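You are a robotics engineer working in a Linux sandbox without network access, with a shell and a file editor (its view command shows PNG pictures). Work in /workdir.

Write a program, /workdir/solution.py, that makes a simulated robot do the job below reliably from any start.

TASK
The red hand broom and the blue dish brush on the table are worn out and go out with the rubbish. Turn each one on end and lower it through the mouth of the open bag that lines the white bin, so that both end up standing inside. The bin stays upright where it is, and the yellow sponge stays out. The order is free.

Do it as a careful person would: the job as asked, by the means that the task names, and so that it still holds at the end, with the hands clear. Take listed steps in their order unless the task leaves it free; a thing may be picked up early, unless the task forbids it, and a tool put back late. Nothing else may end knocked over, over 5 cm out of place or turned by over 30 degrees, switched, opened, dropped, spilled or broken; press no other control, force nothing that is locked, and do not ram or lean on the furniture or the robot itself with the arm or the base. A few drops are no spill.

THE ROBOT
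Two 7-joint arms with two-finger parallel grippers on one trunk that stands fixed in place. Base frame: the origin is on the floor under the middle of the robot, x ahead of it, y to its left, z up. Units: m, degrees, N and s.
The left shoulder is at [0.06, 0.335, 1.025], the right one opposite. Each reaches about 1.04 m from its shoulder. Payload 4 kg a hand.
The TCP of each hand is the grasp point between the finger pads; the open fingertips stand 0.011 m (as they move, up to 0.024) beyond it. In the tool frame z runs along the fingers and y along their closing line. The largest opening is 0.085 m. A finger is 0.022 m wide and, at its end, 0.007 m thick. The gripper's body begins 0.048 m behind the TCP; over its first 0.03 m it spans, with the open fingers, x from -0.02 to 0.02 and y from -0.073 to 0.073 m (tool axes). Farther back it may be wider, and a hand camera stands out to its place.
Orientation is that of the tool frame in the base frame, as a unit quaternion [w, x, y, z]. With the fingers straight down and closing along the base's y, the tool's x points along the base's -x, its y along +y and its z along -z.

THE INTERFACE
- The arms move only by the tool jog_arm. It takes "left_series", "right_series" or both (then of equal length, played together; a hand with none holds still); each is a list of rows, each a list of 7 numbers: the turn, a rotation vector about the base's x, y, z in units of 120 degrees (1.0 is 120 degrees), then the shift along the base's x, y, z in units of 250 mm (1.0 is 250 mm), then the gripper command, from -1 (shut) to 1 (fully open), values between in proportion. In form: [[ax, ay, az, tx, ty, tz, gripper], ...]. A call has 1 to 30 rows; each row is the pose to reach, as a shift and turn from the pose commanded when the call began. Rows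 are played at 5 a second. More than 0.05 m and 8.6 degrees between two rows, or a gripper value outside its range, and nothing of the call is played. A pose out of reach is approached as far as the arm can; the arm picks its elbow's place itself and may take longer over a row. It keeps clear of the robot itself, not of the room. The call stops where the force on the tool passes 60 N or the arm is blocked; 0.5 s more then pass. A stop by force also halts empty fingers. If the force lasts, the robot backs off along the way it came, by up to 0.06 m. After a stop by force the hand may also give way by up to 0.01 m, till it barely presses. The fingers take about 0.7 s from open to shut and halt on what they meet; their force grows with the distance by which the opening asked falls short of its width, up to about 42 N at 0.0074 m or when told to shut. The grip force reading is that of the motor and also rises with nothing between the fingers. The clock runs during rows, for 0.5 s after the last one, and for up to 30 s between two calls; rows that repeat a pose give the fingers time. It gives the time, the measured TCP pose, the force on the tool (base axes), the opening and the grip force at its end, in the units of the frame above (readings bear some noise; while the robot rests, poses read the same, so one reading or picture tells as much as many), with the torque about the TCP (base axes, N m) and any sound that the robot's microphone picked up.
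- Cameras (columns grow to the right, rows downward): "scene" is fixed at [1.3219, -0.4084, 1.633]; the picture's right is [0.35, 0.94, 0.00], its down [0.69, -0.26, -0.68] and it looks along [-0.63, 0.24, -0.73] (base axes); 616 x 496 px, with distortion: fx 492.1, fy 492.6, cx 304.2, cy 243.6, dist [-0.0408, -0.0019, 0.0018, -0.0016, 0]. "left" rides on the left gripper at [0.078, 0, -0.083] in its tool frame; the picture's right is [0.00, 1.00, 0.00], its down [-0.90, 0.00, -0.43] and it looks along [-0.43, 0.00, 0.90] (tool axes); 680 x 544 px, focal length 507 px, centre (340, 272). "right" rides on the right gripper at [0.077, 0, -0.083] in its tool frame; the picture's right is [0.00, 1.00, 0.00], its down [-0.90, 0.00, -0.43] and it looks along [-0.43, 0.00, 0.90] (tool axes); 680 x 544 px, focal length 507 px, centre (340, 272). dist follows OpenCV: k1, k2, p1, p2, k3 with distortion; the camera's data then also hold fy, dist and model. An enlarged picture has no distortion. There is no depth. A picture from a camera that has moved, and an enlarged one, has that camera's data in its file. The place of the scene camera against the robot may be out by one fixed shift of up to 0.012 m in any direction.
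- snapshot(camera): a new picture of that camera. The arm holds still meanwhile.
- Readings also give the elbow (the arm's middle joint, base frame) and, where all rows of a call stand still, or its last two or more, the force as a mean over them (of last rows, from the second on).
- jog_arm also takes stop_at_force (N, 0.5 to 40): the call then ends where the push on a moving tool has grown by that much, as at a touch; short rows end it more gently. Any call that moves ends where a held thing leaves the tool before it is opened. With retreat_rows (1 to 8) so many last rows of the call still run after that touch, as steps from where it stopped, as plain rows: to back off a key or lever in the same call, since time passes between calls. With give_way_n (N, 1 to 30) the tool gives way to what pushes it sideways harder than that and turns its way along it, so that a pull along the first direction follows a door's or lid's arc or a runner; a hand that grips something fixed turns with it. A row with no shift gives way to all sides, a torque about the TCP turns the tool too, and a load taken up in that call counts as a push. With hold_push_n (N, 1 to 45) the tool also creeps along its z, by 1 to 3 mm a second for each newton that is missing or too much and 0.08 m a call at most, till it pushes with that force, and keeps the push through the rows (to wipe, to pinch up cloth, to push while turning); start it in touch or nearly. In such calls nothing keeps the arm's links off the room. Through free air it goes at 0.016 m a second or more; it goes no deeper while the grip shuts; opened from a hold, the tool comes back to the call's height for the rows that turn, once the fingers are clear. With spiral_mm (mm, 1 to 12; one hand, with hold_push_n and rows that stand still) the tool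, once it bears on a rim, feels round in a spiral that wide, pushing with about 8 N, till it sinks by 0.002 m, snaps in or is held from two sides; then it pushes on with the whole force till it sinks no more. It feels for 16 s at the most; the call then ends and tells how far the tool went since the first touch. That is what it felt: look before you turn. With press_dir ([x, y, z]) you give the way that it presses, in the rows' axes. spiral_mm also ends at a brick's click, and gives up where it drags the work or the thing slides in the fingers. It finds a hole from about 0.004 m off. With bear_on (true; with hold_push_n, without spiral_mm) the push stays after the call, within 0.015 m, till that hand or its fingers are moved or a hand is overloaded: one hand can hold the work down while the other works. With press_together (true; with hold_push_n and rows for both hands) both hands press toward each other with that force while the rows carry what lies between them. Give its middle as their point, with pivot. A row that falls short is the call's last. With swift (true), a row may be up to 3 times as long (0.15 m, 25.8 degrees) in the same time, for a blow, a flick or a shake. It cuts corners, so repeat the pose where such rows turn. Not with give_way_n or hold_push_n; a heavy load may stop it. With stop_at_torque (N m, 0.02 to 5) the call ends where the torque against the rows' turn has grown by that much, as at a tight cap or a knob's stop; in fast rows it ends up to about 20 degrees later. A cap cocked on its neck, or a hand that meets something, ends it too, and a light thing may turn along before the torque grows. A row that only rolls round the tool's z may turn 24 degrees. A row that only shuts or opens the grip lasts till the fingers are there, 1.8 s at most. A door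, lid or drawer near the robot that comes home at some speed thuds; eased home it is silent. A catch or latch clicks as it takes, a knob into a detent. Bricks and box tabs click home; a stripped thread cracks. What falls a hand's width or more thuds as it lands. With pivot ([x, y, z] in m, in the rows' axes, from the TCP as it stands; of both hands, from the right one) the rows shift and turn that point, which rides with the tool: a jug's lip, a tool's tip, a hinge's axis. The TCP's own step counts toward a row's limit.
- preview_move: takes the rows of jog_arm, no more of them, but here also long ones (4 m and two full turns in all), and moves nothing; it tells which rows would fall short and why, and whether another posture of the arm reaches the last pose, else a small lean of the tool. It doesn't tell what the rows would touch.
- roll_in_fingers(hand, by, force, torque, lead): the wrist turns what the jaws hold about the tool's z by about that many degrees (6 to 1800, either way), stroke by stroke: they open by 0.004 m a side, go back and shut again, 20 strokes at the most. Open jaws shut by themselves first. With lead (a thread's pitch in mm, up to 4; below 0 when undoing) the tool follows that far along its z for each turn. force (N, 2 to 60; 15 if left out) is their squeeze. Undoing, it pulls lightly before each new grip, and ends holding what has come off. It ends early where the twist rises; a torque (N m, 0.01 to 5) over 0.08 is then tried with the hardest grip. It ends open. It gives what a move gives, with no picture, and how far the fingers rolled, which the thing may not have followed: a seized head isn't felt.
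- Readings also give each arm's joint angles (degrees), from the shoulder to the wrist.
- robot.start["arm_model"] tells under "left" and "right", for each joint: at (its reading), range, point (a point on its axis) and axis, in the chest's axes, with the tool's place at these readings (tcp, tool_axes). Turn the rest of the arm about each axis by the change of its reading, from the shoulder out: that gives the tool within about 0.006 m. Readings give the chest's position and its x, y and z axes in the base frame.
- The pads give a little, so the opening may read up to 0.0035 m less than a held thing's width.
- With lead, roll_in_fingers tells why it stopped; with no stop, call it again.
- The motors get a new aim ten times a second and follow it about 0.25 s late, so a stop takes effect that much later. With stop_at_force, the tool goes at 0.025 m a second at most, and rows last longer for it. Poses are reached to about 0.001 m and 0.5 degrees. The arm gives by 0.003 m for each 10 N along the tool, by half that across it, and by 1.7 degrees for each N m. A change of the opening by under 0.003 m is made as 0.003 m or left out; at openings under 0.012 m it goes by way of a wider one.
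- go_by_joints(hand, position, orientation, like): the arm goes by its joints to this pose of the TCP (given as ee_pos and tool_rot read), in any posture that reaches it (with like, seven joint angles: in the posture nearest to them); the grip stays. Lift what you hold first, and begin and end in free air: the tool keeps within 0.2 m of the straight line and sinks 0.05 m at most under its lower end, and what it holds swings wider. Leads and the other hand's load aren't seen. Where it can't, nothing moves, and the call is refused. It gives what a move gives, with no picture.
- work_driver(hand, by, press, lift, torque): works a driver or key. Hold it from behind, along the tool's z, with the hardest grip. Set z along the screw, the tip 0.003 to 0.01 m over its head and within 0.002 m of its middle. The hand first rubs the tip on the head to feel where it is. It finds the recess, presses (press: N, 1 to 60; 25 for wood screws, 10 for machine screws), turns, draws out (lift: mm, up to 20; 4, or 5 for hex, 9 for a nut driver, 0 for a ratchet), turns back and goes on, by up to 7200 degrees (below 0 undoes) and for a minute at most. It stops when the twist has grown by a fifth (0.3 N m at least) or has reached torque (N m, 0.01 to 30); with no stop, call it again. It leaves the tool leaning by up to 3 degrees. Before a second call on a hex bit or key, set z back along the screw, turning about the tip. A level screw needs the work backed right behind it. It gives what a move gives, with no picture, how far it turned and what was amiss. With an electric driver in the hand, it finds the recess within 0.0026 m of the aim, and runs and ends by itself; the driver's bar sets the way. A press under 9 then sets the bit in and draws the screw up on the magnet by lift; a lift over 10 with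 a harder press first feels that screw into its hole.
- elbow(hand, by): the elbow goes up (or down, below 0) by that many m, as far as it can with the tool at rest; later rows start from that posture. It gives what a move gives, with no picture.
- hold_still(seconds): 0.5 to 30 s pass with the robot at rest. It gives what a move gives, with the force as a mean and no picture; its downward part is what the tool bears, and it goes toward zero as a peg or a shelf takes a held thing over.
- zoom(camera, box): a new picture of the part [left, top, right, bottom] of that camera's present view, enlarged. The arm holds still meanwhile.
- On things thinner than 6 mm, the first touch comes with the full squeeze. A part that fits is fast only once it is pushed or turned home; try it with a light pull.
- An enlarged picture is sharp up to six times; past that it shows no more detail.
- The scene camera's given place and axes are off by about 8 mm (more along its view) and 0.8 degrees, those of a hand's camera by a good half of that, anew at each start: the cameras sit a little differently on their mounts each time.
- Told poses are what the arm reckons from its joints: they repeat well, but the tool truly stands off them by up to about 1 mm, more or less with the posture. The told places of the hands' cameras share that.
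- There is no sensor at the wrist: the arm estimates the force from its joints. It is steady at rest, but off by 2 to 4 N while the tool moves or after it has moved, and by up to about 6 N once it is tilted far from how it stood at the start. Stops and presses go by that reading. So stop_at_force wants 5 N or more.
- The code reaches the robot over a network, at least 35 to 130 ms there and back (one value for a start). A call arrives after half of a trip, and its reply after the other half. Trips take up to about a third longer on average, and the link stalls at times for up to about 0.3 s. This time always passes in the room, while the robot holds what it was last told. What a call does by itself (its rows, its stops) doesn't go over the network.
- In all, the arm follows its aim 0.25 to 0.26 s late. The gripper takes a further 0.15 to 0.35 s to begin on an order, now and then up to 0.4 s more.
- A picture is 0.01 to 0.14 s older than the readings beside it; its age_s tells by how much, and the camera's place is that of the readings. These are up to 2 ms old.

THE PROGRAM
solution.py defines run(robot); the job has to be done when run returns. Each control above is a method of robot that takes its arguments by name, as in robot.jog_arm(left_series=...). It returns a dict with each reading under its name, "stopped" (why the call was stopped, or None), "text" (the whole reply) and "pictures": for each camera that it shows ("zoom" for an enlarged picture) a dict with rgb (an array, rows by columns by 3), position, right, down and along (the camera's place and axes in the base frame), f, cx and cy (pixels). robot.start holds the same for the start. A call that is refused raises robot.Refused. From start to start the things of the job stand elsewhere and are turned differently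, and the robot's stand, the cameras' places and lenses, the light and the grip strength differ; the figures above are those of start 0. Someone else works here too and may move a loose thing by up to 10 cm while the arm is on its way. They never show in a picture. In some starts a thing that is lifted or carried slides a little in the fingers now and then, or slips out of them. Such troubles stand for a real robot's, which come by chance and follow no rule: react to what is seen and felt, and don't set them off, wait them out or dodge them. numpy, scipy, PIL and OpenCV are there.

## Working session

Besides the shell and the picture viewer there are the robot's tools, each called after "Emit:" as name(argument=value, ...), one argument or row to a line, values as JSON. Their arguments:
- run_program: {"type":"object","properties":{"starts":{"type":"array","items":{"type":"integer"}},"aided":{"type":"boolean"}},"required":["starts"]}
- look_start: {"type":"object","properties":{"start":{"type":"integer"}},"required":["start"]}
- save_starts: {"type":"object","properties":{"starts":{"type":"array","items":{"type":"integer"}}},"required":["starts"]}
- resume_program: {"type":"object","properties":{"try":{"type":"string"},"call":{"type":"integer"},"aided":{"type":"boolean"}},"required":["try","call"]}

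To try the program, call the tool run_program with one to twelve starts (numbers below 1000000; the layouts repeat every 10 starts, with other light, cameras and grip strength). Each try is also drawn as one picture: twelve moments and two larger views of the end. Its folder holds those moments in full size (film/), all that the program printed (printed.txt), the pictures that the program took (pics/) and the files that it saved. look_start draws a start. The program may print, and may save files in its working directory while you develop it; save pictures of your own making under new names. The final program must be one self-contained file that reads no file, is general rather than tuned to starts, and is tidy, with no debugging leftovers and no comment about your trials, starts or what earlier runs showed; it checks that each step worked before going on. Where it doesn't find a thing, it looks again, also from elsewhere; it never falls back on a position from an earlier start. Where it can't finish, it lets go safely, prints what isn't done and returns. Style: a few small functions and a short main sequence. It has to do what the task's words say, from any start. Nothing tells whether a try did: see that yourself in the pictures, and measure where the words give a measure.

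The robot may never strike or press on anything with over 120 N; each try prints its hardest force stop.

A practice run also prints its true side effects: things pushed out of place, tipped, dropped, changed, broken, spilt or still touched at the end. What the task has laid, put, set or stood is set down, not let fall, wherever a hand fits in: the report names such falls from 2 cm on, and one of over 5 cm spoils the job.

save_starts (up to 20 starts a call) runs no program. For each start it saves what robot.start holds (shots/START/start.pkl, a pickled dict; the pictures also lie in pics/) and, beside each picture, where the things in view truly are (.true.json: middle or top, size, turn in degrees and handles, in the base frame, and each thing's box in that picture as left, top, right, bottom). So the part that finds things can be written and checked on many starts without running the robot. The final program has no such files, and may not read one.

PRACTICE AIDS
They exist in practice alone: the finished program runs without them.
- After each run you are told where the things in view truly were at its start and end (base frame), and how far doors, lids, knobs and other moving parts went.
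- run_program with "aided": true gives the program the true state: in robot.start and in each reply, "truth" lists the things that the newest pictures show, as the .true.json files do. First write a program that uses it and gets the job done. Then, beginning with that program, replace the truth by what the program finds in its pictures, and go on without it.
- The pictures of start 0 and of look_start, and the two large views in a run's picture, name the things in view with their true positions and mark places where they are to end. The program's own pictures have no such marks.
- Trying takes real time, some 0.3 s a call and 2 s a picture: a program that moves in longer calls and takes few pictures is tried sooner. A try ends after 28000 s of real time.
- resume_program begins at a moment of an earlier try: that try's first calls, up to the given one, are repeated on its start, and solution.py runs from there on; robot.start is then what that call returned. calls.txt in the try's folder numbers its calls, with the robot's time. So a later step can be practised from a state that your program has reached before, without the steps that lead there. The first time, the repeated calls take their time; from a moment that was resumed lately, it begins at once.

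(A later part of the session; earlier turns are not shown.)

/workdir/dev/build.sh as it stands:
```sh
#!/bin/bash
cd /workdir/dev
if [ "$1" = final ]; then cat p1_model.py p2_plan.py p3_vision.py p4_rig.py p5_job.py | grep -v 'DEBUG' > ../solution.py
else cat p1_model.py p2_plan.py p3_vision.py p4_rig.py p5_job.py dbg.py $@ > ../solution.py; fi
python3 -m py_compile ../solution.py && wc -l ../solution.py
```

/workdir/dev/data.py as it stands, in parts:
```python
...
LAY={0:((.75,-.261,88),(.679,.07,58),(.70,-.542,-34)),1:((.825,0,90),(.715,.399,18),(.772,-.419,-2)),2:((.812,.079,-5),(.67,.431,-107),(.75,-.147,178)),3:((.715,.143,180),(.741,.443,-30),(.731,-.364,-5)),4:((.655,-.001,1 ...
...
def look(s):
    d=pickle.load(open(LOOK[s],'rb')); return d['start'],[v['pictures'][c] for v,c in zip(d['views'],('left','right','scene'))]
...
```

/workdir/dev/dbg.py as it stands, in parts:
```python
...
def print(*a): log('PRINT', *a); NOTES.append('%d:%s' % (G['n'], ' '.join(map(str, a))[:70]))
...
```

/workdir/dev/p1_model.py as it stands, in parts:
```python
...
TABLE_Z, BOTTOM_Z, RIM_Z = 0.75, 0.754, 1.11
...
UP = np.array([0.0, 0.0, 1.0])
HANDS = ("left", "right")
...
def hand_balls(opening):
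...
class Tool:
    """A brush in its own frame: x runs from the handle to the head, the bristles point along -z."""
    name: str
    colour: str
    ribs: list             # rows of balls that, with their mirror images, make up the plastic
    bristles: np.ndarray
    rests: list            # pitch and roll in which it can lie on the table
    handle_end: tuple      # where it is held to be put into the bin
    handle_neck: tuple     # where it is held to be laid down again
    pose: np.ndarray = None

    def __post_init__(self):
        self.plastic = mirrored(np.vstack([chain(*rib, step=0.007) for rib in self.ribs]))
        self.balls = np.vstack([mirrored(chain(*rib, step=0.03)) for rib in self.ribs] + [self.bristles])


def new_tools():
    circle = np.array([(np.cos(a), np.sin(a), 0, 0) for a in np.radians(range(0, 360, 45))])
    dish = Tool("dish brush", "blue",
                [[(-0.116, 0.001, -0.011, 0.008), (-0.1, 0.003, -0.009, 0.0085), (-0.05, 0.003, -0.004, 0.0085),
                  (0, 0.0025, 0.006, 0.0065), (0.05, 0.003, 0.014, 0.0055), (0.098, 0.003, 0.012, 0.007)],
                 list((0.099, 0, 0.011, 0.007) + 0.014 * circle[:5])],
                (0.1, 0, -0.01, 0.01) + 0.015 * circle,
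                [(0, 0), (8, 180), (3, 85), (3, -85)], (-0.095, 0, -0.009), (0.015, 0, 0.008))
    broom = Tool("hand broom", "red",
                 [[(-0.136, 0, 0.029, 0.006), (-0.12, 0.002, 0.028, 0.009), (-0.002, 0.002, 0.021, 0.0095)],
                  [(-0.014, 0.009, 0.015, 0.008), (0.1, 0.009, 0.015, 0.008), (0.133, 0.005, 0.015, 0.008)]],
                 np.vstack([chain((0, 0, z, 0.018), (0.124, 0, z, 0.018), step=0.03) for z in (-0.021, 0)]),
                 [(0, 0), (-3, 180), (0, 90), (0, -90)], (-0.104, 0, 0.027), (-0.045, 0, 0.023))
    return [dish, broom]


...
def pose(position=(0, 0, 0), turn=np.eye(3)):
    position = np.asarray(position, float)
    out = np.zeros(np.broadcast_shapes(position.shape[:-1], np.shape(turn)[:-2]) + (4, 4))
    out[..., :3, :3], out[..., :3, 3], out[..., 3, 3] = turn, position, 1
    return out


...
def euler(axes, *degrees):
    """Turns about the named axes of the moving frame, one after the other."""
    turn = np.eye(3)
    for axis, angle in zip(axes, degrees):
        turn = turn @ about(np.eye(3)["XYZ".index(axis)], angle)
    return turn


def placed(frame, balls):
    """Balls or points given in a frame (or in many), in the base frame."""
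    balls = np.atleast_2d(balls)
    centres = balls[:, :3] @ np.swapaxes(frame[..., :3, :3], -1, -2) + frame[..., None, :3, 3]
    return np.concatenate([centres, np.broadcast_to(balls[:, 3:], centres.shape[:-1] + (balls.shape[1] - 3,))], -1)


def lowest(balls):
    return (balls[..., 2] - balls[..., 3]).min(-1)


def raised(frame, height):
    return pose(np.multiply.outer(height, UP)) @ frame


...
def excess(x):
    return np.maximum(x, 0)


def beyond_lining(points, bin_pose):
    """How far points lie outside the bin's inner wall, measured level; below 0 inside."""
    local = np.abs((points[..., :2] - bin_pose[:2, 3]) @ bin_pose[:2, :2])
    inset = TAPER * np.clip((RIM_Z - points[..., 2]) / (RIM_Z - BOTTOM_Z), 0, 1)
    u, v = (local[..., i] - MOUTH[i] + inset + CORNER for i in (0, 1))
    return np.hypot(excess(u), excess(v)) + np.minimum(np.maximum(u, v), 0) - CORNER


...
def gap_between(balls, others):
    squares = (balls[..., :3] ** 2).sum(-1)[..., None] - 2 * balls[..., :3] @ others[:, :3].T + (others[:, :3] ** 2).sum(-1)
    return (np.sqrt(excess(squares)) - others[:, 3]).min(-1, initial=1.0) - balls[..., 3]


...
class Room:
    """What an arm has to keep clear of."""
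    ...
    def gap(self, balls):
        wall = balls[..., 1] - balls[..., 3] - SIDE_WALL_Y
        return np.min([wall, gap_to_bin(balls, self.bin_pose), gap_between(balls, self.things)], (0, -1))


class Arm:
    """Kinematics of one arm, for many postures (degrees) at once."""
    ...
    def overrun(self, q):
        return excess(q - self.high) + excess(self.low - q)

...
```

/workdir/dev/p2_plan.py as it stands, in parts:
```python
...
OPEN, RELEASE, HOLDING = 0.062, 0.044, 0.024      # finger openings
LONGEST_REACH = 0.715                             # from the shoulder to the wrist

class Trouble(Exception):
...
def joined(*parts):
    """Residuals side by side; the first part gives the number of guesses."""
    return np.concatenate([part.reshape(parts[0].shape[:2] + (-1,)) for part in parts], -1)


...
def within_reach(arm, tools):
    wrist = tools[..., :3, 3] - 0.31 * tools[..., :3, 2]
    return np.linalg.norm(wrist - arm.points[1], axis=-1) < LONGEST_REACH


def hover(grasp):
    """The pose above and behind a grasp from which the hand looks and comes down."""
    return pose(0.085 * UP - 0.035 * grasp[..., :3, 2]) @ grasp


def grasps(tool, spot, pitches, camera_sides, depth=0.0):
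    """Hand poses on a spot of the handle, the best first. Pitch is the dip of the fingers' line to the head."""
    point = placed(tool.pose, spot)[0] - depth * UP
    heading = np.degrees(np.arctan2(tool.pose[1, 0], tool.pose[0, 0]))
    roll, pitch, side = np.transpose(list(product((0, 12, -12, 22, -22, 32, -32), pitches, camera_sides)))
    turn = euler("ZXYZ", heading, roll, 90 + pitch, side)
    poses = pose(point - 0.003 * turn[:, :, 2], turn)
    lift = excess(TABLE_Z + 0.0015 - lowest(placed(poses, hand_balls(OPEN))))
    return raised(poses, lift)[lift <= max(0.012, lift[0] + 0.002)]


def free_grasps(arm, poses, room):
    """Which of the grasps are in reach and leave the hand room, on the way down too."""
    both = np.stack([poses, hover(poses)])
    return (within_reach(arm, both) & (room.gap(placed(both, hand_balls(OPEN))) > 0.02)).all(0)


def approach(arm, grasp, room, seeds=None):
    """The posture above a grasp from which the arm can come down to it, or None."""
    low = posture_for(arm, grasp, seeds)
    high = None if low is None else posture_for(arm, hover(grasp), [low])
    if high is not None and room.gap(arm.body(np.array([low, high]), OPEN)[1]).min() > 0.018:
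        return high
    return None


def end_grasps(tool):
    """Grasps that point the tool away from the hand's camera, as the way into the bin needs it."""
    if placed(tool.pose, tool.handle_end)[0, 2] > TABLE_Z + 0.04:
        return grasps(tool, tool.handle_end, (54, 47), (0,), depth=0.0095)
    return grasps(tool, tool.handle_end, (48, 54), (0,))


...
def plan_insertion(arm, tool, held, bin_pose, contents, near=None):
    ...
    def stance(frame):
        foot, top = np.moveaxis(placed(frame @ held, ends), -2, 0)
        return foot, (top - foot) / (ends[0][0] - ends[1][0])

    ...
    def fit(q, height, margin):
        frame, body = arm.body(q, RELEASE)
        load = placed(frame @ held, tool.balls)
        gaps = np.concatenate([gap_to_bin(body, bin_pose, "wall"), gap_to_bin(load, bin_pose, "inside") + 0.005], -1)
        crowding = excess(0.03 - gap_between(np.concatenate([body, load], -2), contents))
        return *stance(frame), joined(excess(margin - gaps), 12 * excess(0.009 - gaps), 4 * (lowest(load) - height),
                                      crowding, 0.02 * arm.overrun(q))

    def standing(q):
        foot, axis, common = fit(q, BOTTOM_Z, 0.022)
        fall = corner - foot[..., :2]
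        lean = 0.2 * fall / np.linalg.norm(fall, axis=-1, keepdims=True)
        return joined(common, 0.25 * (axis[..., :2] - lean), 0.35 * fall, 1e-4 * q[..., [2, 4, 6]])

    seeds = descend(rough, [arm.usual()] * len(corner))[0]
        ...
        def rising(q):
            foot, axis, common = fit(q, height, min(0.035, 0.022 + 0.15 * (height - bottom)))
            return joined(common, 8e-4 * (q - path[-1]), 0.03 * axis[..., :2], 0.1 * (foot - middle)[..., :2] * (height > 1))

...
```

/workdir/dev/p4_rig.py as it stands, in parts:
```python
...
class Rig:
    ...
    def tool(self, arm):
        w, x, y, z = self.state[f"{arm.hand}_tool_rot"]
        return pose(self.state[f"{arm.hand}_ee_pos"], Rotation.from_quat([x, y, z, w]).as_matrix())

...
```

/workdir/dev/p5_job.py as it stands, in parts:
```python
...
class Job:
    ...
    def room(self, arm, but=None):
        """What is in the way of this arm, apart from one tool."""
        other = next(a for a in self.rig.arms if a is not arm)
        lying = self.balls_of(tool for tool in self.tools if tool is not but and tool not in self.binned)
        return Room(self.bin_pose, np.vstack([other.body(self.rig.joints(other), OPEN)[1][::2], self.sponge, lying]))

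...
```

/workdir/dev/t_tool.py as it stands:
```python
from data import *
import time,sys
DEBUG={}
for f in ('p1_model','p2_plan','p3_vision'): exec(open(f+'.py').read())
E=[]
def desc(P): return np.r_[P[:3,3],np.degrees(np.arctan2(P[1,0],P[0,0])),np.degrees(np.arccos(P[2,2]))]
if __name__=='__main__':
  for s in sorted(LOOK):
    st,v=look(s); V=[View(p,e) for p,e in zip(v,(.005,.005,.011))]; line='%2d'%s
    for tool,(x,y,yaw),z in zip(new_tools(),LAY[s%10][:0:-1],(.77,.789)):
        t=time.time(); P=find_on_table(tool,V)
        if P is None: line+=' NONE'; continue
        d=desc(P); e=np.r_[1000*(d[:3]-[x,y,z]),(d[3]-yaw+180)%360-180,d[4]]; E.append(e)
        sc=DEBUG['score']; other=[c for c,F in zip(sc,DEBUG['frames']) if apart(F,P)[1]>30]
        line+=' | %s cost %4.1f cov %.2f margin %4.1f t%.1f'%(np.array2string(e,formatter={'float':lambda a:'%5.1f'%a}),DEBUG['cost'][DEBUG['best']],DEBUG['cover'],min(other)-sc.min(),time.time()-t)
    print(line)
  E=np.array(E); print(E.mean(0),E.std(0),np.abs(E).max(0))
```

View /tmp/m.png

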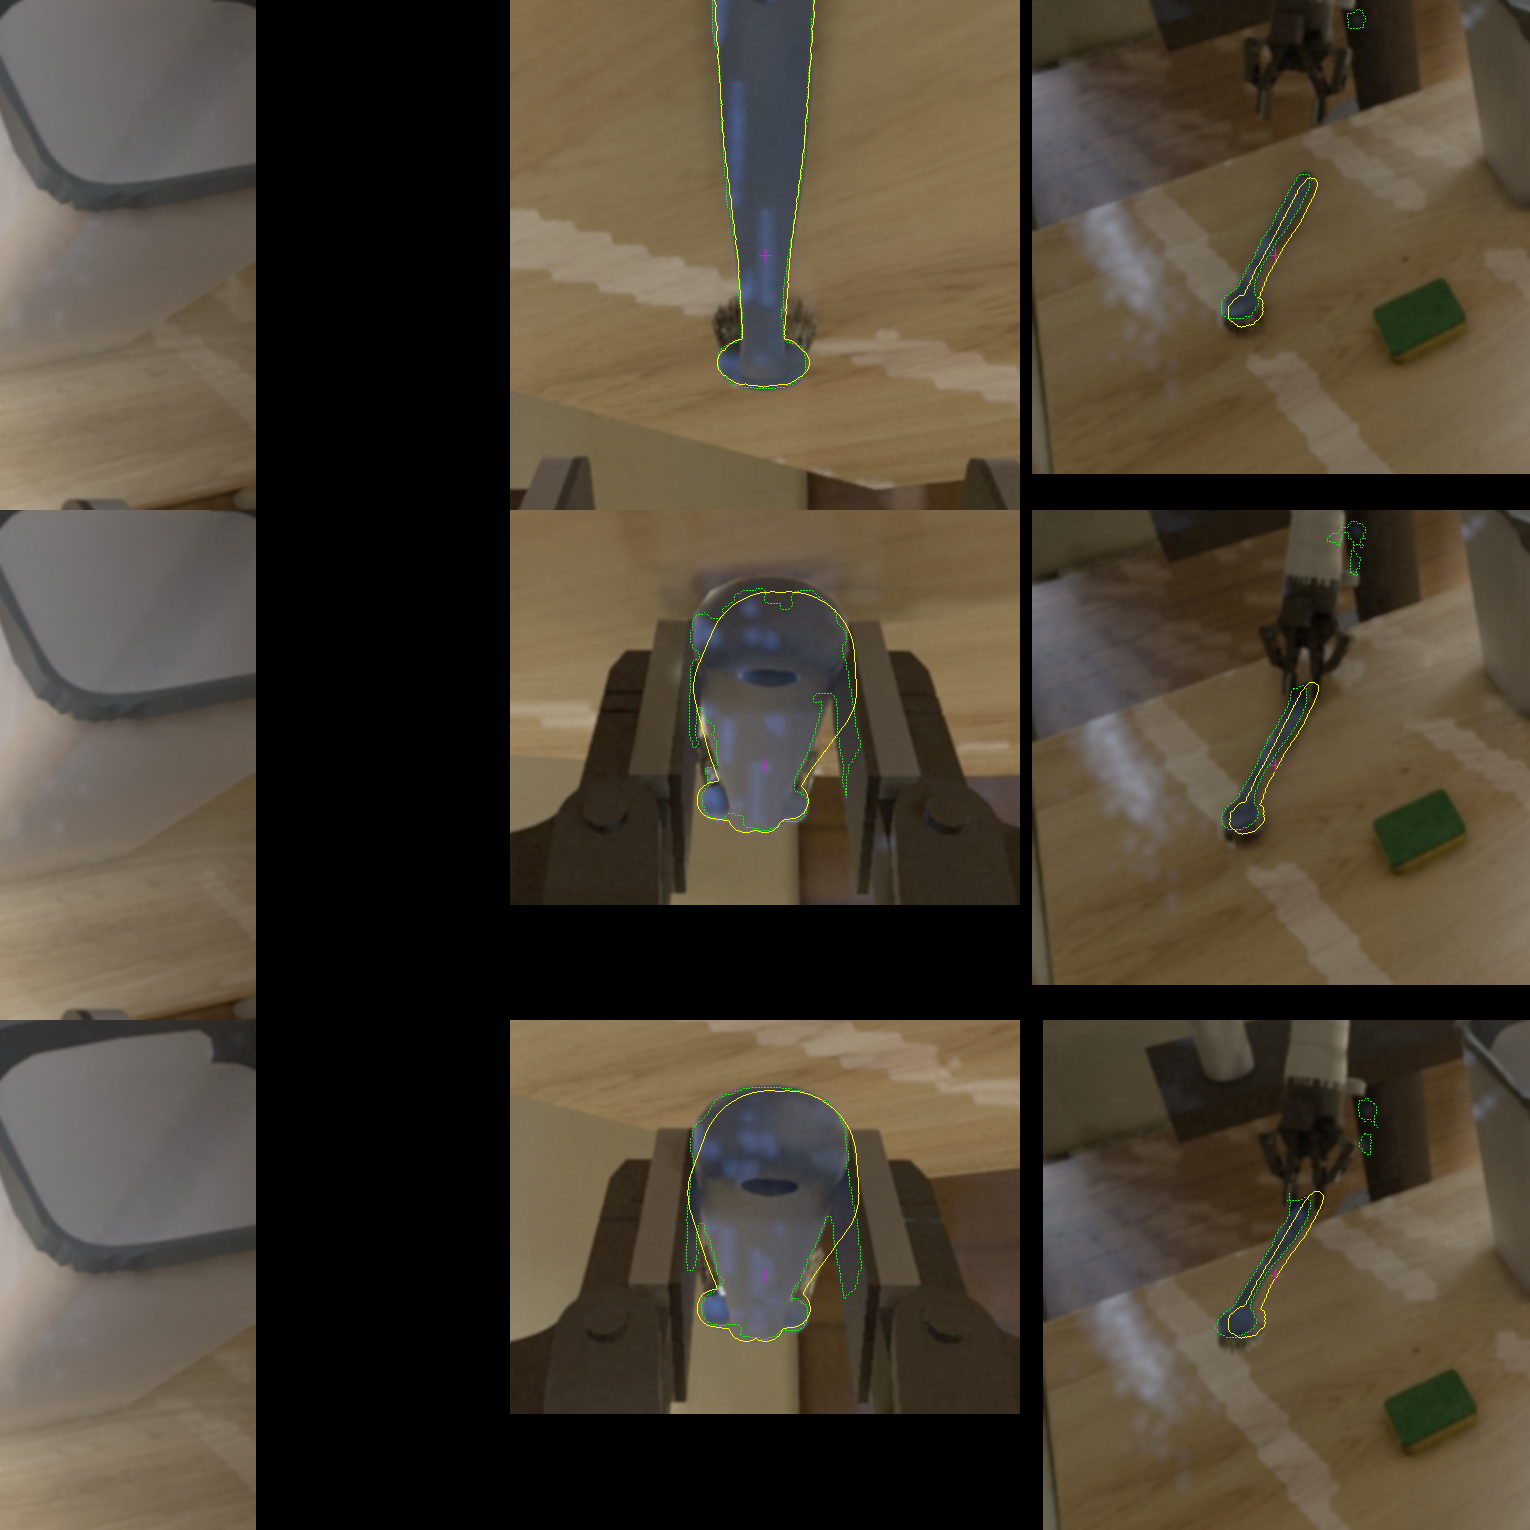

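```bash
cd /workdir/dev; cat > x_lift.py <<'EOF'

def run(robot):
    G['aided']=True; st=dict(robot.start)
    def show(tag,rep):
        s=robot.snapshot(camera='right'); t=[x for x in s['truth'] if 'dish' in x['name']]
        _print(tag,'%.1f'%rep['time_s'],rep['right_ee_pos'],rep['right_grip_width'],rep['right_gripper_force'],rep['right_wrist_force'],(rep.get('stopped') or '')[:60],[(x['centre'],x['tilt']) for x in t])
    show('start',robot.hold_still(seconds=0.5))
    for i in range(12):
        rep=robot.jog_arm(right_series=[[0,0,0,0,0,0.04,-1]]); show(i,rep)
        if rep['stopped']: break
    for i in range(8):
        rep=robot.jog_arm(right_series=[[0,0,0,0.04*k*(-1)**i,0,0,-1] for k in range(1,6)]); show('side',rep)
        if rep['stopped']: break
EOF
./build.sh x_lift.py
```

```text
1029 ../solution.py
```

Emit:
resume_program(
  try="023_start9",
  call=27,
  aided=true,
)

```text
start 9: the program ran to its end; ended at 64 s after 24 calls; force stops 0; side effects: none; picture: runs/024_start9/film.png
truly, at the start (base frame, m): hand brush middle [0.77, 0.186, 0.789], turned 116.0 degrees; dish brush middle [0.634, -0.408, 0.77], turned 31.0 degrees; rubbish bin middle [0.663, -0.079, 0.93], turned 176.0 degrees
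truly, at the end (base frame, m): hand brush middle [0.77, 0.186, 0.789], turned 116.0 degrees; dish brush middle [0.632, -0.405, 0.77], turned 32.0 degrees; sponge middle [0.875, -0.35, 0.766], turned 90.0 degrees; rubbish bin middle [0.663, -0.079, 0.93], turned 176.0 degrees
start 46.6 [0.5446, -0.4636, 0.7758] 0.0246 33.0 [-0.4, 0.7, 1.0]  [([0.634, -0.408, 0.77], 0)]
0 47.5 [0.544, -0.4632, 0.7858] 0.0246 32.4 [-1.0, 0.6, -1.5]  [([0.634, -0.408, 0.779], 0)]
1 48.4 [0.5445, -0.4629, 0.7962] 0.025 0.1 [0.5, 0.8, -0.6]  [([0.632, -0.405, 0.771], 4)]
2 49.2 [0.5447, -0.4632, 0.7985] 0.0 26.8 [-0.4, 0.7, -0.5] stopped in row 1 (right hand): the held thing left the tool; [([0.632, -0.405, 0.77], 4)]
side 50.8 [0.5954, -0.4629, 0.7986] 0.0 26.5 [-0.2, -0.6, 0.1]  [([0.632, -0.405, 0.77], 4)]
side 52.7 [0.5444, -0.4633, 0.7984] 0.0 26.5 [0.0, 1.5, 0.6]  [([0.632, -0.405, 0.77], 4)]
side 55.1 [0.5938, -0.4643, 0.7974] 0.0 26.7 [-1.2, 0.7, 0.8]  [([0.632, -0.405, 0.77], 4)]
side 57.5 [0.5449, -0.4629, 0.7982] 0.0 26.8 [1.1, 0.2, 0.4]  [([0.632, -0.405, 0.77], 4)]
side 59.2 [0.595, -0.4626, 0.7982] 0.0 26.1 [-1.5, 0.5, -0.8]  [([0.632, -0.405, 0.77], 4)]
side 60.9 [0.5451, -0.4632, 0.7986] 0.0 26.0 [1.2, -0.5, 0.7]  [([0.632, -0.405, 0.77], 4)]
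side 62.6 [0.5951, -0.4631, 0.7982] 0.0 27.0 [-1.6, -0.5, -1.0]  [([0.632, -0.405, 0.77], 4)]
side 64.3 [0.5449, -0.4633, 0.7983] 0.0 26.2 [0.2, 0.2, 0.8]  [([0.632, -0.405, 0.77], 4)]
```

```bash
cd /workdir/dev; cat > x_where.py <<'EOF'

def run(robot):
    st=robot.start
    for h in HANDS: _print(h,st[h+'_ee_pos'],Rotation.from_quat(np.roll(st[h+'_tool_rot'],-1)).as_matrix().T.round(2).tolist(),st[h+'_grip_width'])
    for i in range(2):
        s=robot.snapshot(camera='scene'); _print([(x['name'],x['centre'],x['yaw'],x['tilt']) for x in s['truth'] if 'brush' in x['name']]); robot.hold_still(seconds=1)
EOF
./build.sh x_where.py
```

```text
1022 ../solution.py
```

Emit:
resume_program(
  try="023_start0",
  call=76,
  aided=true,
)

```text
start 0: the program ran to its end; ended at 134 s after 4 calls; force stops 0; side effects: hand brush on the floor; picture: runs/025_start0/film.png
truly, at the start (base frame, m): hand brush middle [0.679, 0.07, 0.789], turned 58.0 degrees; dish brush middle [0.7, -0.542, 0.77], turned -34.0 degrees; rubbish bin middle [0.75, -0.261, 0.93], turned 88.0 degrees
truly, at the end (base frame, m): rubbish bin middle [0.75, -0.261, 0.93], turned 88.0 degrees
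left [0.4798, 0.3611, 1.3593] [[0.6, -0.13, 0.79], [-0.21, -0.98, 0.0], [0.77, -0.16, -0.62]] 0.0851
right [0.6473, 0.0933, 1.0907] [[0.12, -0.78, -0.62], [-0.89, 0.19, -0.42], [0.44, 0.6, -0.67]] 0.0
[('hand brush', [0.429, 0.023, 0.648], -19.0, 111), ('dish brush', [0.795, -0.187, 0.877], -137.0, 71)]
[('dish brush', [0.795, -0.187, 0.877], -137.0, 71)]
```

Emit:
resume_program(
  try="023_start8",
  call=77,
  aided=true,
)

```text
start 8: the program ran to its end; ended at 126 s after 4 calls; force stops 0; side effects: none; picture: runs/026_start8/film.png
truly, at the start (base frame, m): hand brush middle [0.726, 0.385, 0.789], turned -30.0 degrees; dish brush middle [0.752, -0.209, 0.77], turned -164.0 degrees; rubbish bin middle [0.793, 0.034, 0.93], turned 3.0 degrees
truly, at the end (base frame, m): hand brush middle [0.726, 0.385, 0.789], turned -30.0 degrees; dish brush middle [0.643, -0.139, 0.762], turned 9.0 degrees
left [0.4799, 0.3601, 1.3601] [[0.61, -0.13, 0.79], [-0.21, -0.98, -0.0], [0.77, -0.16, -0.62]] 0.0853
right [0.7989, -0.2229, 1.3715] [[0.6, -0.31, 0.74], [0.08, -0.89, -0.44], [0.8, 0.33, -0.51]] 0.0
[('hand brush', [0.726, 0.385, 0.789], -30.0, 0), ('dish brush', [0.643, -0.138, 0.772], -6.0, 170)]
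[('hand brush', [0.726, 0.385, 0.789], -30.0, 0), ('dish brush', [0.643, -0.139, 0.762], 9.0, 165)]
```

Emit:
resume_program(
  try="023_start9",
  call=172,
  aided=true,
)

```text
start 9: the program ran to its end; ended at 287 s after 4 calls; force stops 2, the hardest at 85 N; side effects: dish brush on the floor; picture: runs/027_start9/film.png
truly, at the start (base frame, m): hand brush middle [0.77, 0.186, 0.789], turned 116.0 degrees; dish brush middle [0.634, -0.408, 0.77], turned 31.0 degrees; rubbish bin middle [0.663, -0.079, 0.93], turned 176.0 degrees
truly, at the end (base frame, m): hand brush middle [0.682, 0.254, 0.768], turned 44.0 degrees; dish brush middle [0.357, -0.275, 0.02], turned 31.0 degrees
left [0.6453, -0.0022, 1.3877] [[0.02, 0.28, 0.96], [-0.3, -0.91, 0.27], [0.95, -0.3, 0.07]] 0.0
right [0.4897, -0.3552, 1.3074] [[0.62, 0.12, 0.78], [0.21, -0.98, -0.01], [0.76, 0.17, -0.63]] 0.0624
[('hand brush', [0.682, 0.254, 0.768], 44.0, 90), ('dish brush', [0.357, -0.275, 0.02], 31.0, 4)]
[('hand brush', [0.682, 0.254, 0.768], 44.0, 90), ('dish brush', [0.357, -0.275, 0.02], 31.0, 4)]
```

```bash
cd /workdir/runs; for s in 1 4 5 7; do echo "=== $s"; grep -h "release\|END\|inbin" 023_start$s/log.txt | cut -c1-260; done
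```

```text
=== 1
[ 51  93.4] release at [0.853 0.043 0.987] F [0.2, -2.9, 0.8] {'dish': ([0.847, 0.035, 0.88], -131.0, 81, [[0.857, 0.048, 0.943]])}
[ 54  95.3] released {'dish': ([0.865, 0.062, 0.873], -126.0, 66, [[0.884, 0.089, 0.93]])}
[ 63 109.4] 8 inbin dish brush [0.869 0.065 0.873] yaw -120 tilt  68 lean 24 cost 3 cov 0.98 marg 0.2 | err [4 3 0] true yaw -126 tilt 66
[101 177.7] release at [ 0.854 -0.063  1.002] F [-0.7, -0.6, 0.2] {'hand': ([0.857, -0.064, 0.894], 123.0, 80, [[0.85, -0.057, 0.982]]), 'dish': ([0.865, 0.062, 0.873], -126.0, 66, [[0.884, 0.089, 0.93]])}
[104 179.5] released {'hand': ([0.856, -0.059, 0.894], 129.0, 82, [[0.849, -0.05, 0.981]]), 'dish': ([0.865, 0.062, 0.873], -126.0, 66, [[0.884, 0.089, 0.93]])}
[112 192.3] 14 inbin dish brush [0.873 0.068 0.86 ] yaw -130 tilt 122 lean 34 cost 4 cov 0.86 marg 0.7 | err [  8   6 -13] true yaw -126 tilt 66
[112 192.3] 15 inbin hand broom [ 0.869 -0.058  0.894] yaw  122 tilt  86 lean  4 cost 7 cov 0.99 marg 1.9 | err [13  1  0] true yaw 129 tilt 82
[114 199.7] END {'hand brush': ([0.856, -0.059, 0.894], 82, [[0.849, -0.05, 0.981]]), 'dish brush': ([0.865, 0.062, 0.873], 66, [[0.884, 0.089, 0.93]])} cpu 22
=== 4
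[ 43  83.5] release at [0.652 0.076 0.983] F [-0.5, -0.2, -0.9] {'dish': ([0.647, 0.061, 0.879], -107.0, 78, [[0.652, 0.081, 0.941]])}
[ 46  85.4] released {'dish': ([0.667, 0.081, 0.873], -110.0, 77, [[0.671, 0.11, 0.931]])}
[ 54  98.7] 7 inbin dish brush [0.668 0.084 0.872] yaw -111 tilt  81 lean 23 cost 4 cov 1.00 marg 4.3 | err [ 1  3 -1] true yaw -110 tilt 77
[113 193.9] release at [ 0.71  -0.043  0.999] F [-2.3, -0.6, 1.6] {'hand': ([0.71, -0.043, 0.895], 152.0, 79, [[0.703, -0.039, 0.983]]), 'dish': ([0.667, 0.081, 0.873], -110.0, 77, [[0.671, 0.109, 0.931]])}
[116 195.8] released {'hand': ([0.703, -0.039, 0.894], 152.0, 82, [[0.692, -0.034, 0.981]]), 'dish': ([0.667, 0.081, 0.873], -110.0, 77, [[0.671, 0.109, 0.931]])}
[124 209.1] 17 inbin dish brush [0.668 0.086 0.869] yaw -112 tilt  85 lean 25 cost 6 cov 0.97 marg 4.2 | err [ 1  5 -4] true yaw -110 tilt 77
[124 209.1] 18 inbin hand broom [ 0.708 -0.043  0.893] yaw  146 tilt  84 lean  6 cost 5 cov 1.00 marg 3.3 | err [ 5 -4 -1] true yaw 152 tilt 82
[126 215.4] END {'hand brush': ([0.703, -0.039, 0.894], 82, [[0.692, -0.034, 0.981]]), 'dish brush': ([0.667, 0.081, 0.873], 77, [[0.671, 0.109, 0.931]])} cpu 26
=== 5
[ 92 144.9] release at [ 0.806 -0.05   0.981] F [0.4, 2.5, -1.6] {'dish': ([0.797, -0.06, 0.879], -141.0, 80, [[0.812, -0.049, 0.942]])}
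[ 95 146.7] released {'dish': ([0.811, -0.042, 0.875], -136.0, 70, [[0.833, -0.023, 0.934]])}
[103 160.7] 15 inbin dish brush [ 0.812 -0.038  0.875] yaw -135 tilt  72 lean 20 cost 2 cov 0.98 marg 1.1 | err [1 4 0] true yaw -136 tilt 70
[164 260.4] release at [ 0.778 -0.112  1.002] F [1.5, 1.1, -4.3] {'hand': ([0.752, -0.101, 0.899], 169.0, 98, [[0.783, -0.121, 0.979]]), 'dish': ([0.811, -0.042, 0.875], -136.0, 70, [[0.833, -0.023, 0.934]])}
[167 262.2] released {'hand': ([0.753, -0.117, 0.898], 149.0, 103, [[0.787, -0.143, 0.975]]), 'dish': ([0.811, -0.042, 0.875], -136.0, 70, [[0.833, -0.023, 0.934]])}
[175 276.7] 25 inbin dish brush [ 0.815 -0.041  0.876] yaw -131 tilt  73 lean 20 cost 4 cov 0.80 marg 0.4 | err [4 1 1] true yaw -136 tilt 70
[175 276.7] 26 inbin hand broom [ 0.755 -0.12   0.892] yaw  142 tilt 109 lean 19 cost 4 cov 0.53 marg 2.8 | err [ 2 -3 -6] true yaw 149 tilt 103
[177 282.7] END {'hand brush': ([0.753, -0.117, 0.898], 103, [[0.787, -0.143, 0.975]]), 'dish brush': ([0.811, -0.042, 0.875], 70, [[0.833, -0.023, 0.934]])} cpu 35
=== 7
[ 70 110.9] release at [0.861 0.028 0.986] F [-1.2, -1.0, 2.8] {'dish': ([0.858, 0.019, 0.88], -124.0, 82, [[0.866, 0.032, 0.943]])}
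[ 73 112.5] released {'dish': ([0.85, 0.057, 0.872], -99.0, 75, [[0.86, 0.087, 0.93]])}
[ 83 130.3] 11 inbin dish brush [0.861 0.064 0.856] yaw -101 tilt 111 lean 37 cost 16 cov 0.92 marg 2.2 | err [ 11   7 -16] true yaw -99 tilt 75 !!ERR
[151 237.8] release at [ 0.857 -0.055  1.004] F [0.7, -0.3, -3.1] {'hand': ([0.852, -0.058, 0.895], 154.0, 78, [[0.851, -0.051, 0.983]]), 'dish': ([0.85, 0.057, 0.872], -99.0, 75, [[0.86, 0.087, 0.93]])}
[154 239.4] released {'hand': ([0.841, -0.056, 0.894], 142.0, 81, [[0.835, -0.046, 0.982]]), 'dish': ([0.85, 0.057, 0.872], -99.0, 75, [[0.86, 0.087, 0.93]])}
[163 254.0] 22 inbin dish brush [0.859 0.072 0.87 ] yaw -128 tilt  91 lean 16 cost 8 cov 0.73 marg 1.6 | err [ 9 15 -2] true yaw -99 tilt 75
[163 254.0] 23 inbin hand broom [ 0.85  -0.056  0.899] yaw  162 tilt  86 lean  4 cost 4 cov 1.00 marg 0.8 | err [12  2  5] true yaw 133 tilt 82
[165 260.1] END {'hand brush': ([0.838, -0.058, 0.894], 82, [[0.829, -0.05, 0.981]]), 'dish brush': ([0.85, 0.057, 0.872], 75, [[0.86, 0.087, 0.93]])} cpu 33
```

```bash
cd /workdir/dev; cat t_ins.py; ls /workdir/shots | head -30; python3 - <<'EOF'
import pickle
from data import *
st,v=look(3); print(st['arm_model']['left']['range'], st['arm_model']['right']['range'])
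EOF
```

```text
from t_tool import *
def rest_pose(tool,P,corner):
    ends=placed(P,[(tool.balls[:,0].max(),0,.01),(tool.balls[:,0].min(),0,.01)]); f=ends[0]; L=np.linalg.norm(ends[1]-f); d=corner-f[:2]
    R=Rotation.align_vectors([np.r_[d,np.sqrt(L*L-d@d)]],[ends[1]-f])[0].as_matrix(); return pose(f,R)@pose(-f)@P
def show(a,tool,held,B,cont,label):
    t=time.time(); path,drop,cost=plan_insertion(a,tool,held,B,cont); F,body=a.body(path,RELEASE); load=placed(F@held,tool.balls); P=F[-1]@held; c=DEBUG['corner']
    R=rest_pose(tool,P,c); loc=lambda p:(1000*(p[:2]-B[:2,3])@B[:2,:2]).round(); foot=placed(P,(tool.balls[:,0].max(),0,.01))[0]
    off=np.degrees(np.angle(complex(*-P[:2,0])/complex(*(c-foot[:2])))); hd=np.degrees(np.angle(complex(*F[-1][:2,2])/complex(*(c-foot[:2]))))
    print('%s %-5s %-5s drop %2.0f cost %.3f gaps %2.0f %2.0f cont %3.0f corner %s foot %s lean %2.0f off %3.0f hand %4.0f final %2.0f step %2.0f'%(label,tool.name[:4],a.hand,1000*drop,cost,1000*gap_to_bin(body,B,'wall').min(),1000*gap_to_bin(load,B,'wall').min(),1000*gap_between(np.concatenate([body,load],-2),cont).min(),np.sign(loc(c)),loc(foot),np.degrees(np.arccos(-P[2,0])),off,hd,np.degrees(np.arccos(-R[2,0])),np.abs(np.diff(path,axis=0)).max()))
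    return placed(R,tool.balls)
if __name__=='__main__':
  for i in (0,1,2,3,4,5,6,8,9):
    st,v=look(i); arms=[Arm(h,st) for h in HANDS]; tools=new_tools(); x,y,yaw=LAY[i][0]; B=pose([x,y,0],euler('Z',yaw)); H=[]
    for tool,(x,y,yaw),z in zip(tools,LAY[i][:0:-1],(.77,.789)):
        tool.pose=pose([x,y,z],euler('Z',yaw)); H.append(np.linalg.inv(end_grasps(tool)[0])@tool.pose)
    cont=show(arms[1],tools[0],H[0],B,np.zeros((0,4)),'L%d'%i)
    for a in arms: show(a,tools[1],H[1],B,cont,'  ')
0
1
10
11
12
13
14
15
16
17
18
19
2
3
4
5
6
7
8
9
[[-175.0, 175.0], [-126.0, 126.0], [-175.0, 175.0], [2.0, 145.0], [-175.0, 175.0], [-117.0, 117.0], [-175.0, 175.0]] [[-175.0, 175.0], [-126.0, 126.0], [-175.0, 175.0], [2.0, 145.0], [-175.0, 175.0], [-117.0, 117.0], [-175.0, 175.0]]
```

```bash
cd /workdir/dev; mkdir -p old1; cp p*.py dbg.py old1/; python3 - <<'EOF'
import re
s=open('p2_plan.py').read()
s=s.replace('''        return *stance(frame), joined(excess(margin - gaps), 12 * excess(0.009 - gaps), 4 * (lowest(load) - height),
                                      crowding, 0.02 * arm.overrun(q))

    def standing(q):
        foot, axis, common = fit(q, BOTTOM_Z, 0.022)
        fall = corner - foot[..., :2]
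        lean = 0.2 * fall / np.linalg.norm(fall, axis=-1, keepdims=True)
        return joined(common, 0.25 * (axis[..., :2] - lean), 0.35 * fall, 1e-4 * q[..., [2, 4, 6]])
''','''        return frame, joined(excess(margin - gaps), 12 * excess(0.009 - gaps), 4 * (lowest(load) - height),
                             crowding, 0.02 * arm.overrun(q))

    def standing(q):
        frame, common = fit(q, BOTTOM_Z, 0.022)
        foot, axis = stance(frame)
        fall = corner - foot[..., :2]
        lean = 0.2 * fall / np.linalg.norm(fall, axis=-1, keepdims=True)
        undecided = excess(tool.side_lean - np.abs(frame[..., 2, 1]))
        return joined(common, 0.25 * (axis[..., :2] - lean), 0.35 * fall, 0.6 * undecided, 1e-4 * q[..., [2, 4, 6]])
''')
s=s.replace('''            foot, axis, common = fit(q, height, min(0.035, 0.022 + 0.15 * (height - bottom)))
''','''            frame, common = fit(q, height, min(0.035, 0.022 + 0.15 * (height - bottom)))
            foot, axis = stance(frame)
''')
open('p2_plan.py','w').write(s)
s=open('p1_model.py').read()
s=s.replace('''    pose: np.ndarray = None
''','''    side_lean: float       # the slope across its head that decides the way it falls when let go
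    pose: np.ndarray = None
''').replace("(0.015, 0, 0.008))","(0.015, 0, 0.008), 0.14)").replace("(-0.045, 0, 0.023))","(-0.045, 0, 0.023), 0.0)")
open('p1_model.py','w').write(s)
s=open('t_ins.py').read()
s=s.replace("off %3.0f hand","side %3.0f fwd %3.0f off %3.0f hand").replace("),off,hd","),np.degrees(np.arcsin(P[2,1])),np.degrees(np.arcsin(P[2,2])),off,hd")
s=s.replace("    cont=show(arms[1]","    show(arms[0],tools[0],H[0],B,np.zeros((0,4)),'L%d'%i)\n    cont=show(arms[1]")
open('t_ins.py','w').write(s)
EOF
time python3 t_ins.py
```

```text
L0 dish  left  drop 46 cost 0.235 gaps  2  3 cont 945 corner [ 1. -1.] foot [ 25. -36.] lean  3 side  -3 fwd   0 off 165 hand -106 final 24 step  4
L0 dish  right drop  0 cost 0.042 gaps 15 14 cont 945 corner [ 1. -1.] foot [55. 18.] lean 11 side  -8 fwd   8 off -13 hand   39 final 28 step  3
   hand  left  drop 28 cost 0.158 gaps  5 19 cont  17 corner [1. 1.] foot [19.  8.] lean  9 side   4 fwd   8 off -136 hand -170 final 25 step  5
   hand  right drop  0 cost 0.035 gaps 18 13 cont  70 corner [-1. -1.] foot [-41. -12.] lean 10 side   0 fwd  10 off  -2 hand   -5 final 20 step  3
L1 dish  left  drop  2 cost 0.056 gaps  9 25 cont 945 corner [-1. -1.] foot [-46.   6.] lean  9 side   7 fwd   6 off  44 hand  -16 final 27 step  3
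L1 dish  right drop  2 cost 0.056 gaps  9 24 cont 945 corner [ 1. -1.] foot [46.  6.] lean  9 side  -7 fwd   6 off -44 hand   16 final 27 step  3
   hand  left  drop  0 cost 0.036 gaps 14 14 cont  62 corner [-1. -1.] foot [-43. -12.] lean  9 side   1 fwd   9 off   2 hand   -4 final 20 step  3
   hand  right drop  0 cost 0.053 gaps 19 13 cont  21 corner [ 1. -1.] foot [-21. -20.] lean 12 side   3 fwd  11 off   3 hand  -16 final 32 step  3
L2 dish  left  drop  0 cost 0.041 gaps 15 14 cont 945 corner [ 1. -1.] foot [55. 19.] lean 11 side  -8 fwd   8 off -12 hand   41 final 28 step  4
L2 dish  right drop  0 cost 0.047 gaps 16 14 cont 945 corner [1. 1.] foot [ 56. -19.] lean  9 side   8 fwd   5 off  30 hand  -36 final 28 step  3
   hand  left  drop  0 cost 0.047 gaps 20 14 cont  25 corner [1. 1.] foot [-8. 19.] lean 11 side  -2 fwd  11 off  -2 hand   11 final 29 step  3
   hand  right drop  0 cost 0.047 gaps 20 14 cont  25 corner [1. 1.] foot [-8. 19.] lean 11 side  -2 fwd  11 off  -2 hand   11 final 29 step  3
L3 dish  left  drop  0 cost 0.041 gaps 15 14 cont 945 corner [-1.  1.] foot [-55. -19.] lean 11 side  -8 fwd   8 off -12 hand   41 final 28 step  4
L3 dish  right drop  0 cost 0.041 gaps 15 14 cont 945 corner [-1. -1.] foot [-55.  18.] lean 11 side   8 fwd   8 off  13 hand  -40 final 28 step  4
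   hand  left  drop  0 cost 0.048 gaps 20 14 cont  25 corner [-1. -1.] foot [  8. -19.] lean 11 side  -2 fwd  11 off  -2 hand   11 final 29 step  3
   hand  right drop  0 cost 0.047 gaps 20 14 cont  25 corner [-1. -1.] foot [  8. -19.] lean 11 side  -2 fwd  11 off  -2 hand   11 final 29 step  3
L4 dish  left  drop  0 cost 0.041 gaps 15 14 cont 945 corner [-1. -1.] foot [-55.  18.] lean 11 side   8 fwd   8 off  13 hand  -40 final 28 step  4
L4 dish  right drop  0 cost 0.042 gaps 15 14 cont 945 corner [-1. -1.] foot [-55.  18.] lean 11 side   8 fwd   8 off  13 hand  -39 final 28 step  3
   hand  left  drop  0 cost 0.037 gaps 15 11 cont  61 corner [ 1. -1.] foot [42. -7.] lean 12 side  -0 fwd  12 off  -1 hand    1 final 21 step  3
   hand  right drop  0 cost 0.035 gaps 18 13 cont  69 corner [ 1. -1.] foot [ 41. -12.] lean 10 side  -0 fwd  10 off   2 hand    5 final 20 step  3
L5 dish  left  drop  0 cost 0.041 gaps 15 14 cont 945 corner [-1.  1.] foot [-55. -19.] lean 11 side  -8 fwd   8 off -13 hand   41 final 28 step  4
L5 dish  right drop  0 cost 0.041 gaps 15 14 cont 945 corner [-1. -1.] foot [-55.  19.] lean 11 side   8 fwd   8 off  13 hand  -40 final 28 step  4
   hand  left  drop  0 cost 0.048 gaps 19 14 cont  25 corner [-1. -1.] foot [  9. -20.] lean 11 side  -2 fwd  11 off  -4 hand   10 final 29 step  3
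   hand  right drop  0 cost 0.047 gaps 20 14 cont  25 corner [-1. -1.] foot [  8. -19.] lean 11 side  -2 fwd  11 off  -2 hand   11 final 29 step  4
L6 dish  left  drop  0 cost 0.041 gaps 15 14 cont 945 corner [-1. -1.] foot [-55.  18.] lean 11 side   8 fwd   8 off  13 hand  -39 final 28 step  3
L6 dish  right drop  0 cost 0.041 gaps 15 14 cont 945 corner [ 1. -1.] foot [55. 18.] lean 11 side  -8 fwd   8 off -13 hand   39 final 28 step  3
   hand  left  drop  0 cost 0.034 gaps 18 13 cont  69 corner [-1. -1.] foot [-41. -12.] lean 10 side   0 fwd  10 off  -3 hand   -5 final 20 step  3
   hand  right drop  1 cost 0.044 gaps  9  9 cont  48 corner [-1. -1.] foot [-44.  -0.] lean 13 side   0 fwd  13 off  10 hand    8 final 22 step  4
L8 dish  left  drop  0 cost 0.041 gaps 15 14 cont 945 corner [ 1. -1.] foot [55. 19.] lean 11 side  -8 fwd   8 off -13 hand   41 final 28 step  4
L8 dish  right drop  0 cost 0.041 gaps 15 14 cont 945 corner [1. 1.] foot [ 55. -19.] lean 11 side   8 fwd   8 off  13 hand  -41 final 28 step  4
   hand  left  drop  0 cost 0.049 gaps 16 14 cont  25 corner [1. 1.] foot [-10.  22.] lean 11 side  -2 fwd  11 off  -6 hand    7 final 29 step  3
   hand  right drop  0 cost 0.047 gaps 20 14 cont  25 corner [1. 1.] foot [-8. 19.] lean 11 side  -2 fwd  11 off  -2 hand   11 final 29 step  3
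L9 dish  left  drop  0 cost 0.041 gaps 15 14 cont 945 corner [-1.  1.] foot [-55. -19.] lean 11 side  -8 fwd   8 off -13 hand   40 final 28 step  4
L9 dish  right drop  0 cost 0.041 gaps 15 14 cont 945 corner [-1. -1.] foot [-55.  19.] lean 11 side   8 fwd   8 off  13 hand  -40 final 28 step  4
   hand  left  drop  0 cost 0.048 gaps 20 14 cont  25 corner [-1. -1.] foot [  8. -19.] lean 11 side  -2 fwd  11 off  -3 hand   11 final 29 step  3
   hand  right drop  0 cost 0.047 gaps 20 14 cont  25 corner [-1. -1.] foot [  8. -19.] lean 11 side  -2 fwd  11 off  -2 hand   11 final 29 step  4
real	0m26.634s
user	0m23.529s
sys	0m2.966s
```

```bash
cd /workdir/dev; python3 - <<'EOF'
s=open('p1_model.py').read()
s=s.replace("    handle_neck: tuple     # where it is held to be laid down again\n","    holds: list            # where it can be held to be laid down again, the best first\n")
s=s.replace("(-0.095, 0, -0.009), (0.015, 0, 0.008), 0.14)","(-0.095, 0, -0.009),\n                [(0.015, 0, 0.008), (-0.04, 0, -0.003), (0.06, 0, 0.013), (-0.095, 0, -0.009)], 0.14)")
s=s.replace("(-0.104, 0, 0.027), (-0.045, 0, 0.023), 0.0)","(-0.104, 0, 0.027),\n                 [(-0.045, 0, 0.023), (0.03, 0, 0.012), (-0.11, 0, 0.027), (0.1, 0, 0.012)], 0.0)")
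open('p1_model.py','w').write(s)
s=open('p2_plan.py').read()
s=s.replace("12 * excess(0.009 - gaps)","12 * excess(0.012 - gaps)")
s=s.replace("LONGEST_REACH = 0.715 ","LIFT = 0.09\nLONGEST_REACH = 0.715 ")
s=s.replace('''    """The pose above and behind a grasp from which the hand looks and comes down."""
    return pose(0.085 * UP - 0.035 * grasp[..., :3, 2]) @ grasp''','''    """The pose above and behind a grasp from which the hand sees the handle and comes down."""
    return pose(0.055 * UP - 0.07 * grasp[..., :3, 2]) @ grasp''')
s=s.replace('''    return raised(poses, lift)[lift <= max(0.012, lift[0] + 0.002)]''','''    poses = raised(poses, lift)
    astride = gap_between(placed(poses, hand_balls(OPEN)), placed(tool.pose, tool.balls)).min(-1) > 0.003
    return poses[astride & (lift <= max(0.012, lift[0] + 0.002))]''')
s=s.replace('''    both = np.stack([poses, hover(poses)])
    return (within_reach(arm, both) & (room.gap(placed(both, hand_balls(OPEN))) > 0.02)).all(0)''','''    way = np.stack([poses, hover(poses), raised(poses, LIFT)])
    return (within_reach(arm, way) & (room.gap(placed(way, hand_balls(OPEN))) > MARGIN)).all(0)''')
s=s.replace("LIFT = 0.09\n","LIFT, MARGIN = 0.09, 0.02\n").replace(".min() > 0.018:",".min() > MARGIN - 0.002:")
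open('p2_plan.py','w').write(s)
EOF
cat > t_mc.py <<'EOF'
from fits import *
def random_case(rng,k):
    i=rng.integers(10); x,y,yaw=LAY[i][0]; B=pose([x,y,0],euler('Z',yaw)); tool=new_tools()[k]
    while True:
        pitch,roll=tool.rests[rng.integers(4)]; rest=pose(turn=euler("YX",-pitch,roll)); rest=raised(rest,TABLE_Z-lowest(placed(rest,tool.balls)))
        tool.pose=pose([rng.uniform(.57,1.0),rng.uniform(-.55,.55),0],euler('Z',rng.uniform(0,360)))@rest
        b=placed(tool.pose,tool.balls)
        if (beyond_lining(b,B)-b[:,3]).min()>.006: return i,B,tool
if __name__=='__main__':
    st,v=look(3); arms=[Arm(h,st) for h in HANDS]
    for k in (0,1):
        rng=np.random.default_rng(1); R=[]
        for n in range(500):
            i,B,tool=random_case(rng,k); room=Room(B,np.zeros((0,4))); r=[tool.pose[0,3],tool.pose[1,3],(beyond_lining(placed(tool.pose,tool.balls),B)).min(),len(end_grasps(tool))]
            G1=grasps(tool,tool.holds[0],(90,75,105,60,120),(0,180))
            G2=np.concatenate([grasps(tool,h,(90,75,105,60,120,45,135),(0,180)) for h in tool.holds])
            for G_,MARGIN in ((G1,.02),(G2,.02),(G2,.006)): r.append(any(free_grasps(a,G_,room).any() for a in arms))
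            R.append(r)
        R=np.array(R); print('tool',k,'min end grasps',R[:,3].min())
        for lo,hi in ((.57,.7),(.7,.8),(.8,.85),(.85,.9),(.9,.95),(.95,1)):
            for nm,m2 in (('near',R[:,2]<.06),('far',R[:,2]>=.06)):
                m=(R[:,0]>lo)&(R[:,0]<=hi)&m2; print(lo,hi,nm,m.sum(),R[m,4:].mean(0))
EOF
time python3 t_mc.py
```

```text
tool 0 min end grasps 2.0
0.57 0.7 near 20 [0.65 0.85 0.85]
0.57 0.7 far 146 [0.973 1.    1.   ]
0.7 0.8 near 12 [0.583 0.583 0.583]
0.7 0.8 far 89 [0.966 0.978 0.978]
0.8 0.85 near 3 [0.333 0.333 0.333]
0.8 0.85 far 43 [0.837 0.884 0.884]
0.85 0.9 near 13 [0.154 0.231 0.231]
0.85 0.9 far 44 [0.591 0.795 0.795]
0.9 0.95 near 6 [0.167 0.167 0.167]
0.9 0.95 far 57 [0.281 0.667 0.667]
0.95 1 near 4 [0. 0. 0.]
0.95 1 far 63 [0.016 0.286 0.286]
tool 1 min end grasps 2.0
0.57 0.7 near 25 [0.6 0.8 0.8]
0.57 0.7 far 125 [0.952 0.992 0.992]
0.7 0.8 near 11 [0.545 0.636 0.636]
0.7 0.8 far 78 [0.885 0.974 0.974]
0.8 0.85 near 6 [0.167 0.167 0.167]
0.8 0.85 far 47 [0.66  0.851 0.851]
0.85 0.9 near 11 [0.182 0.182 0.182]
0.85 0.9 far 46 [0.5  0.63 0.63]
0.9 0.95 near 10 [0.  0.3 0.3]
0.9 0.95 far 66 [0.273 0.591 0.591]
0.95 1 near 8 [0. 0. 0.]
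0.95 1 far 67 [0.045 0.328 0.328]
real	0m16.453s
user	0m14.103s
sys	0m2.467s
```

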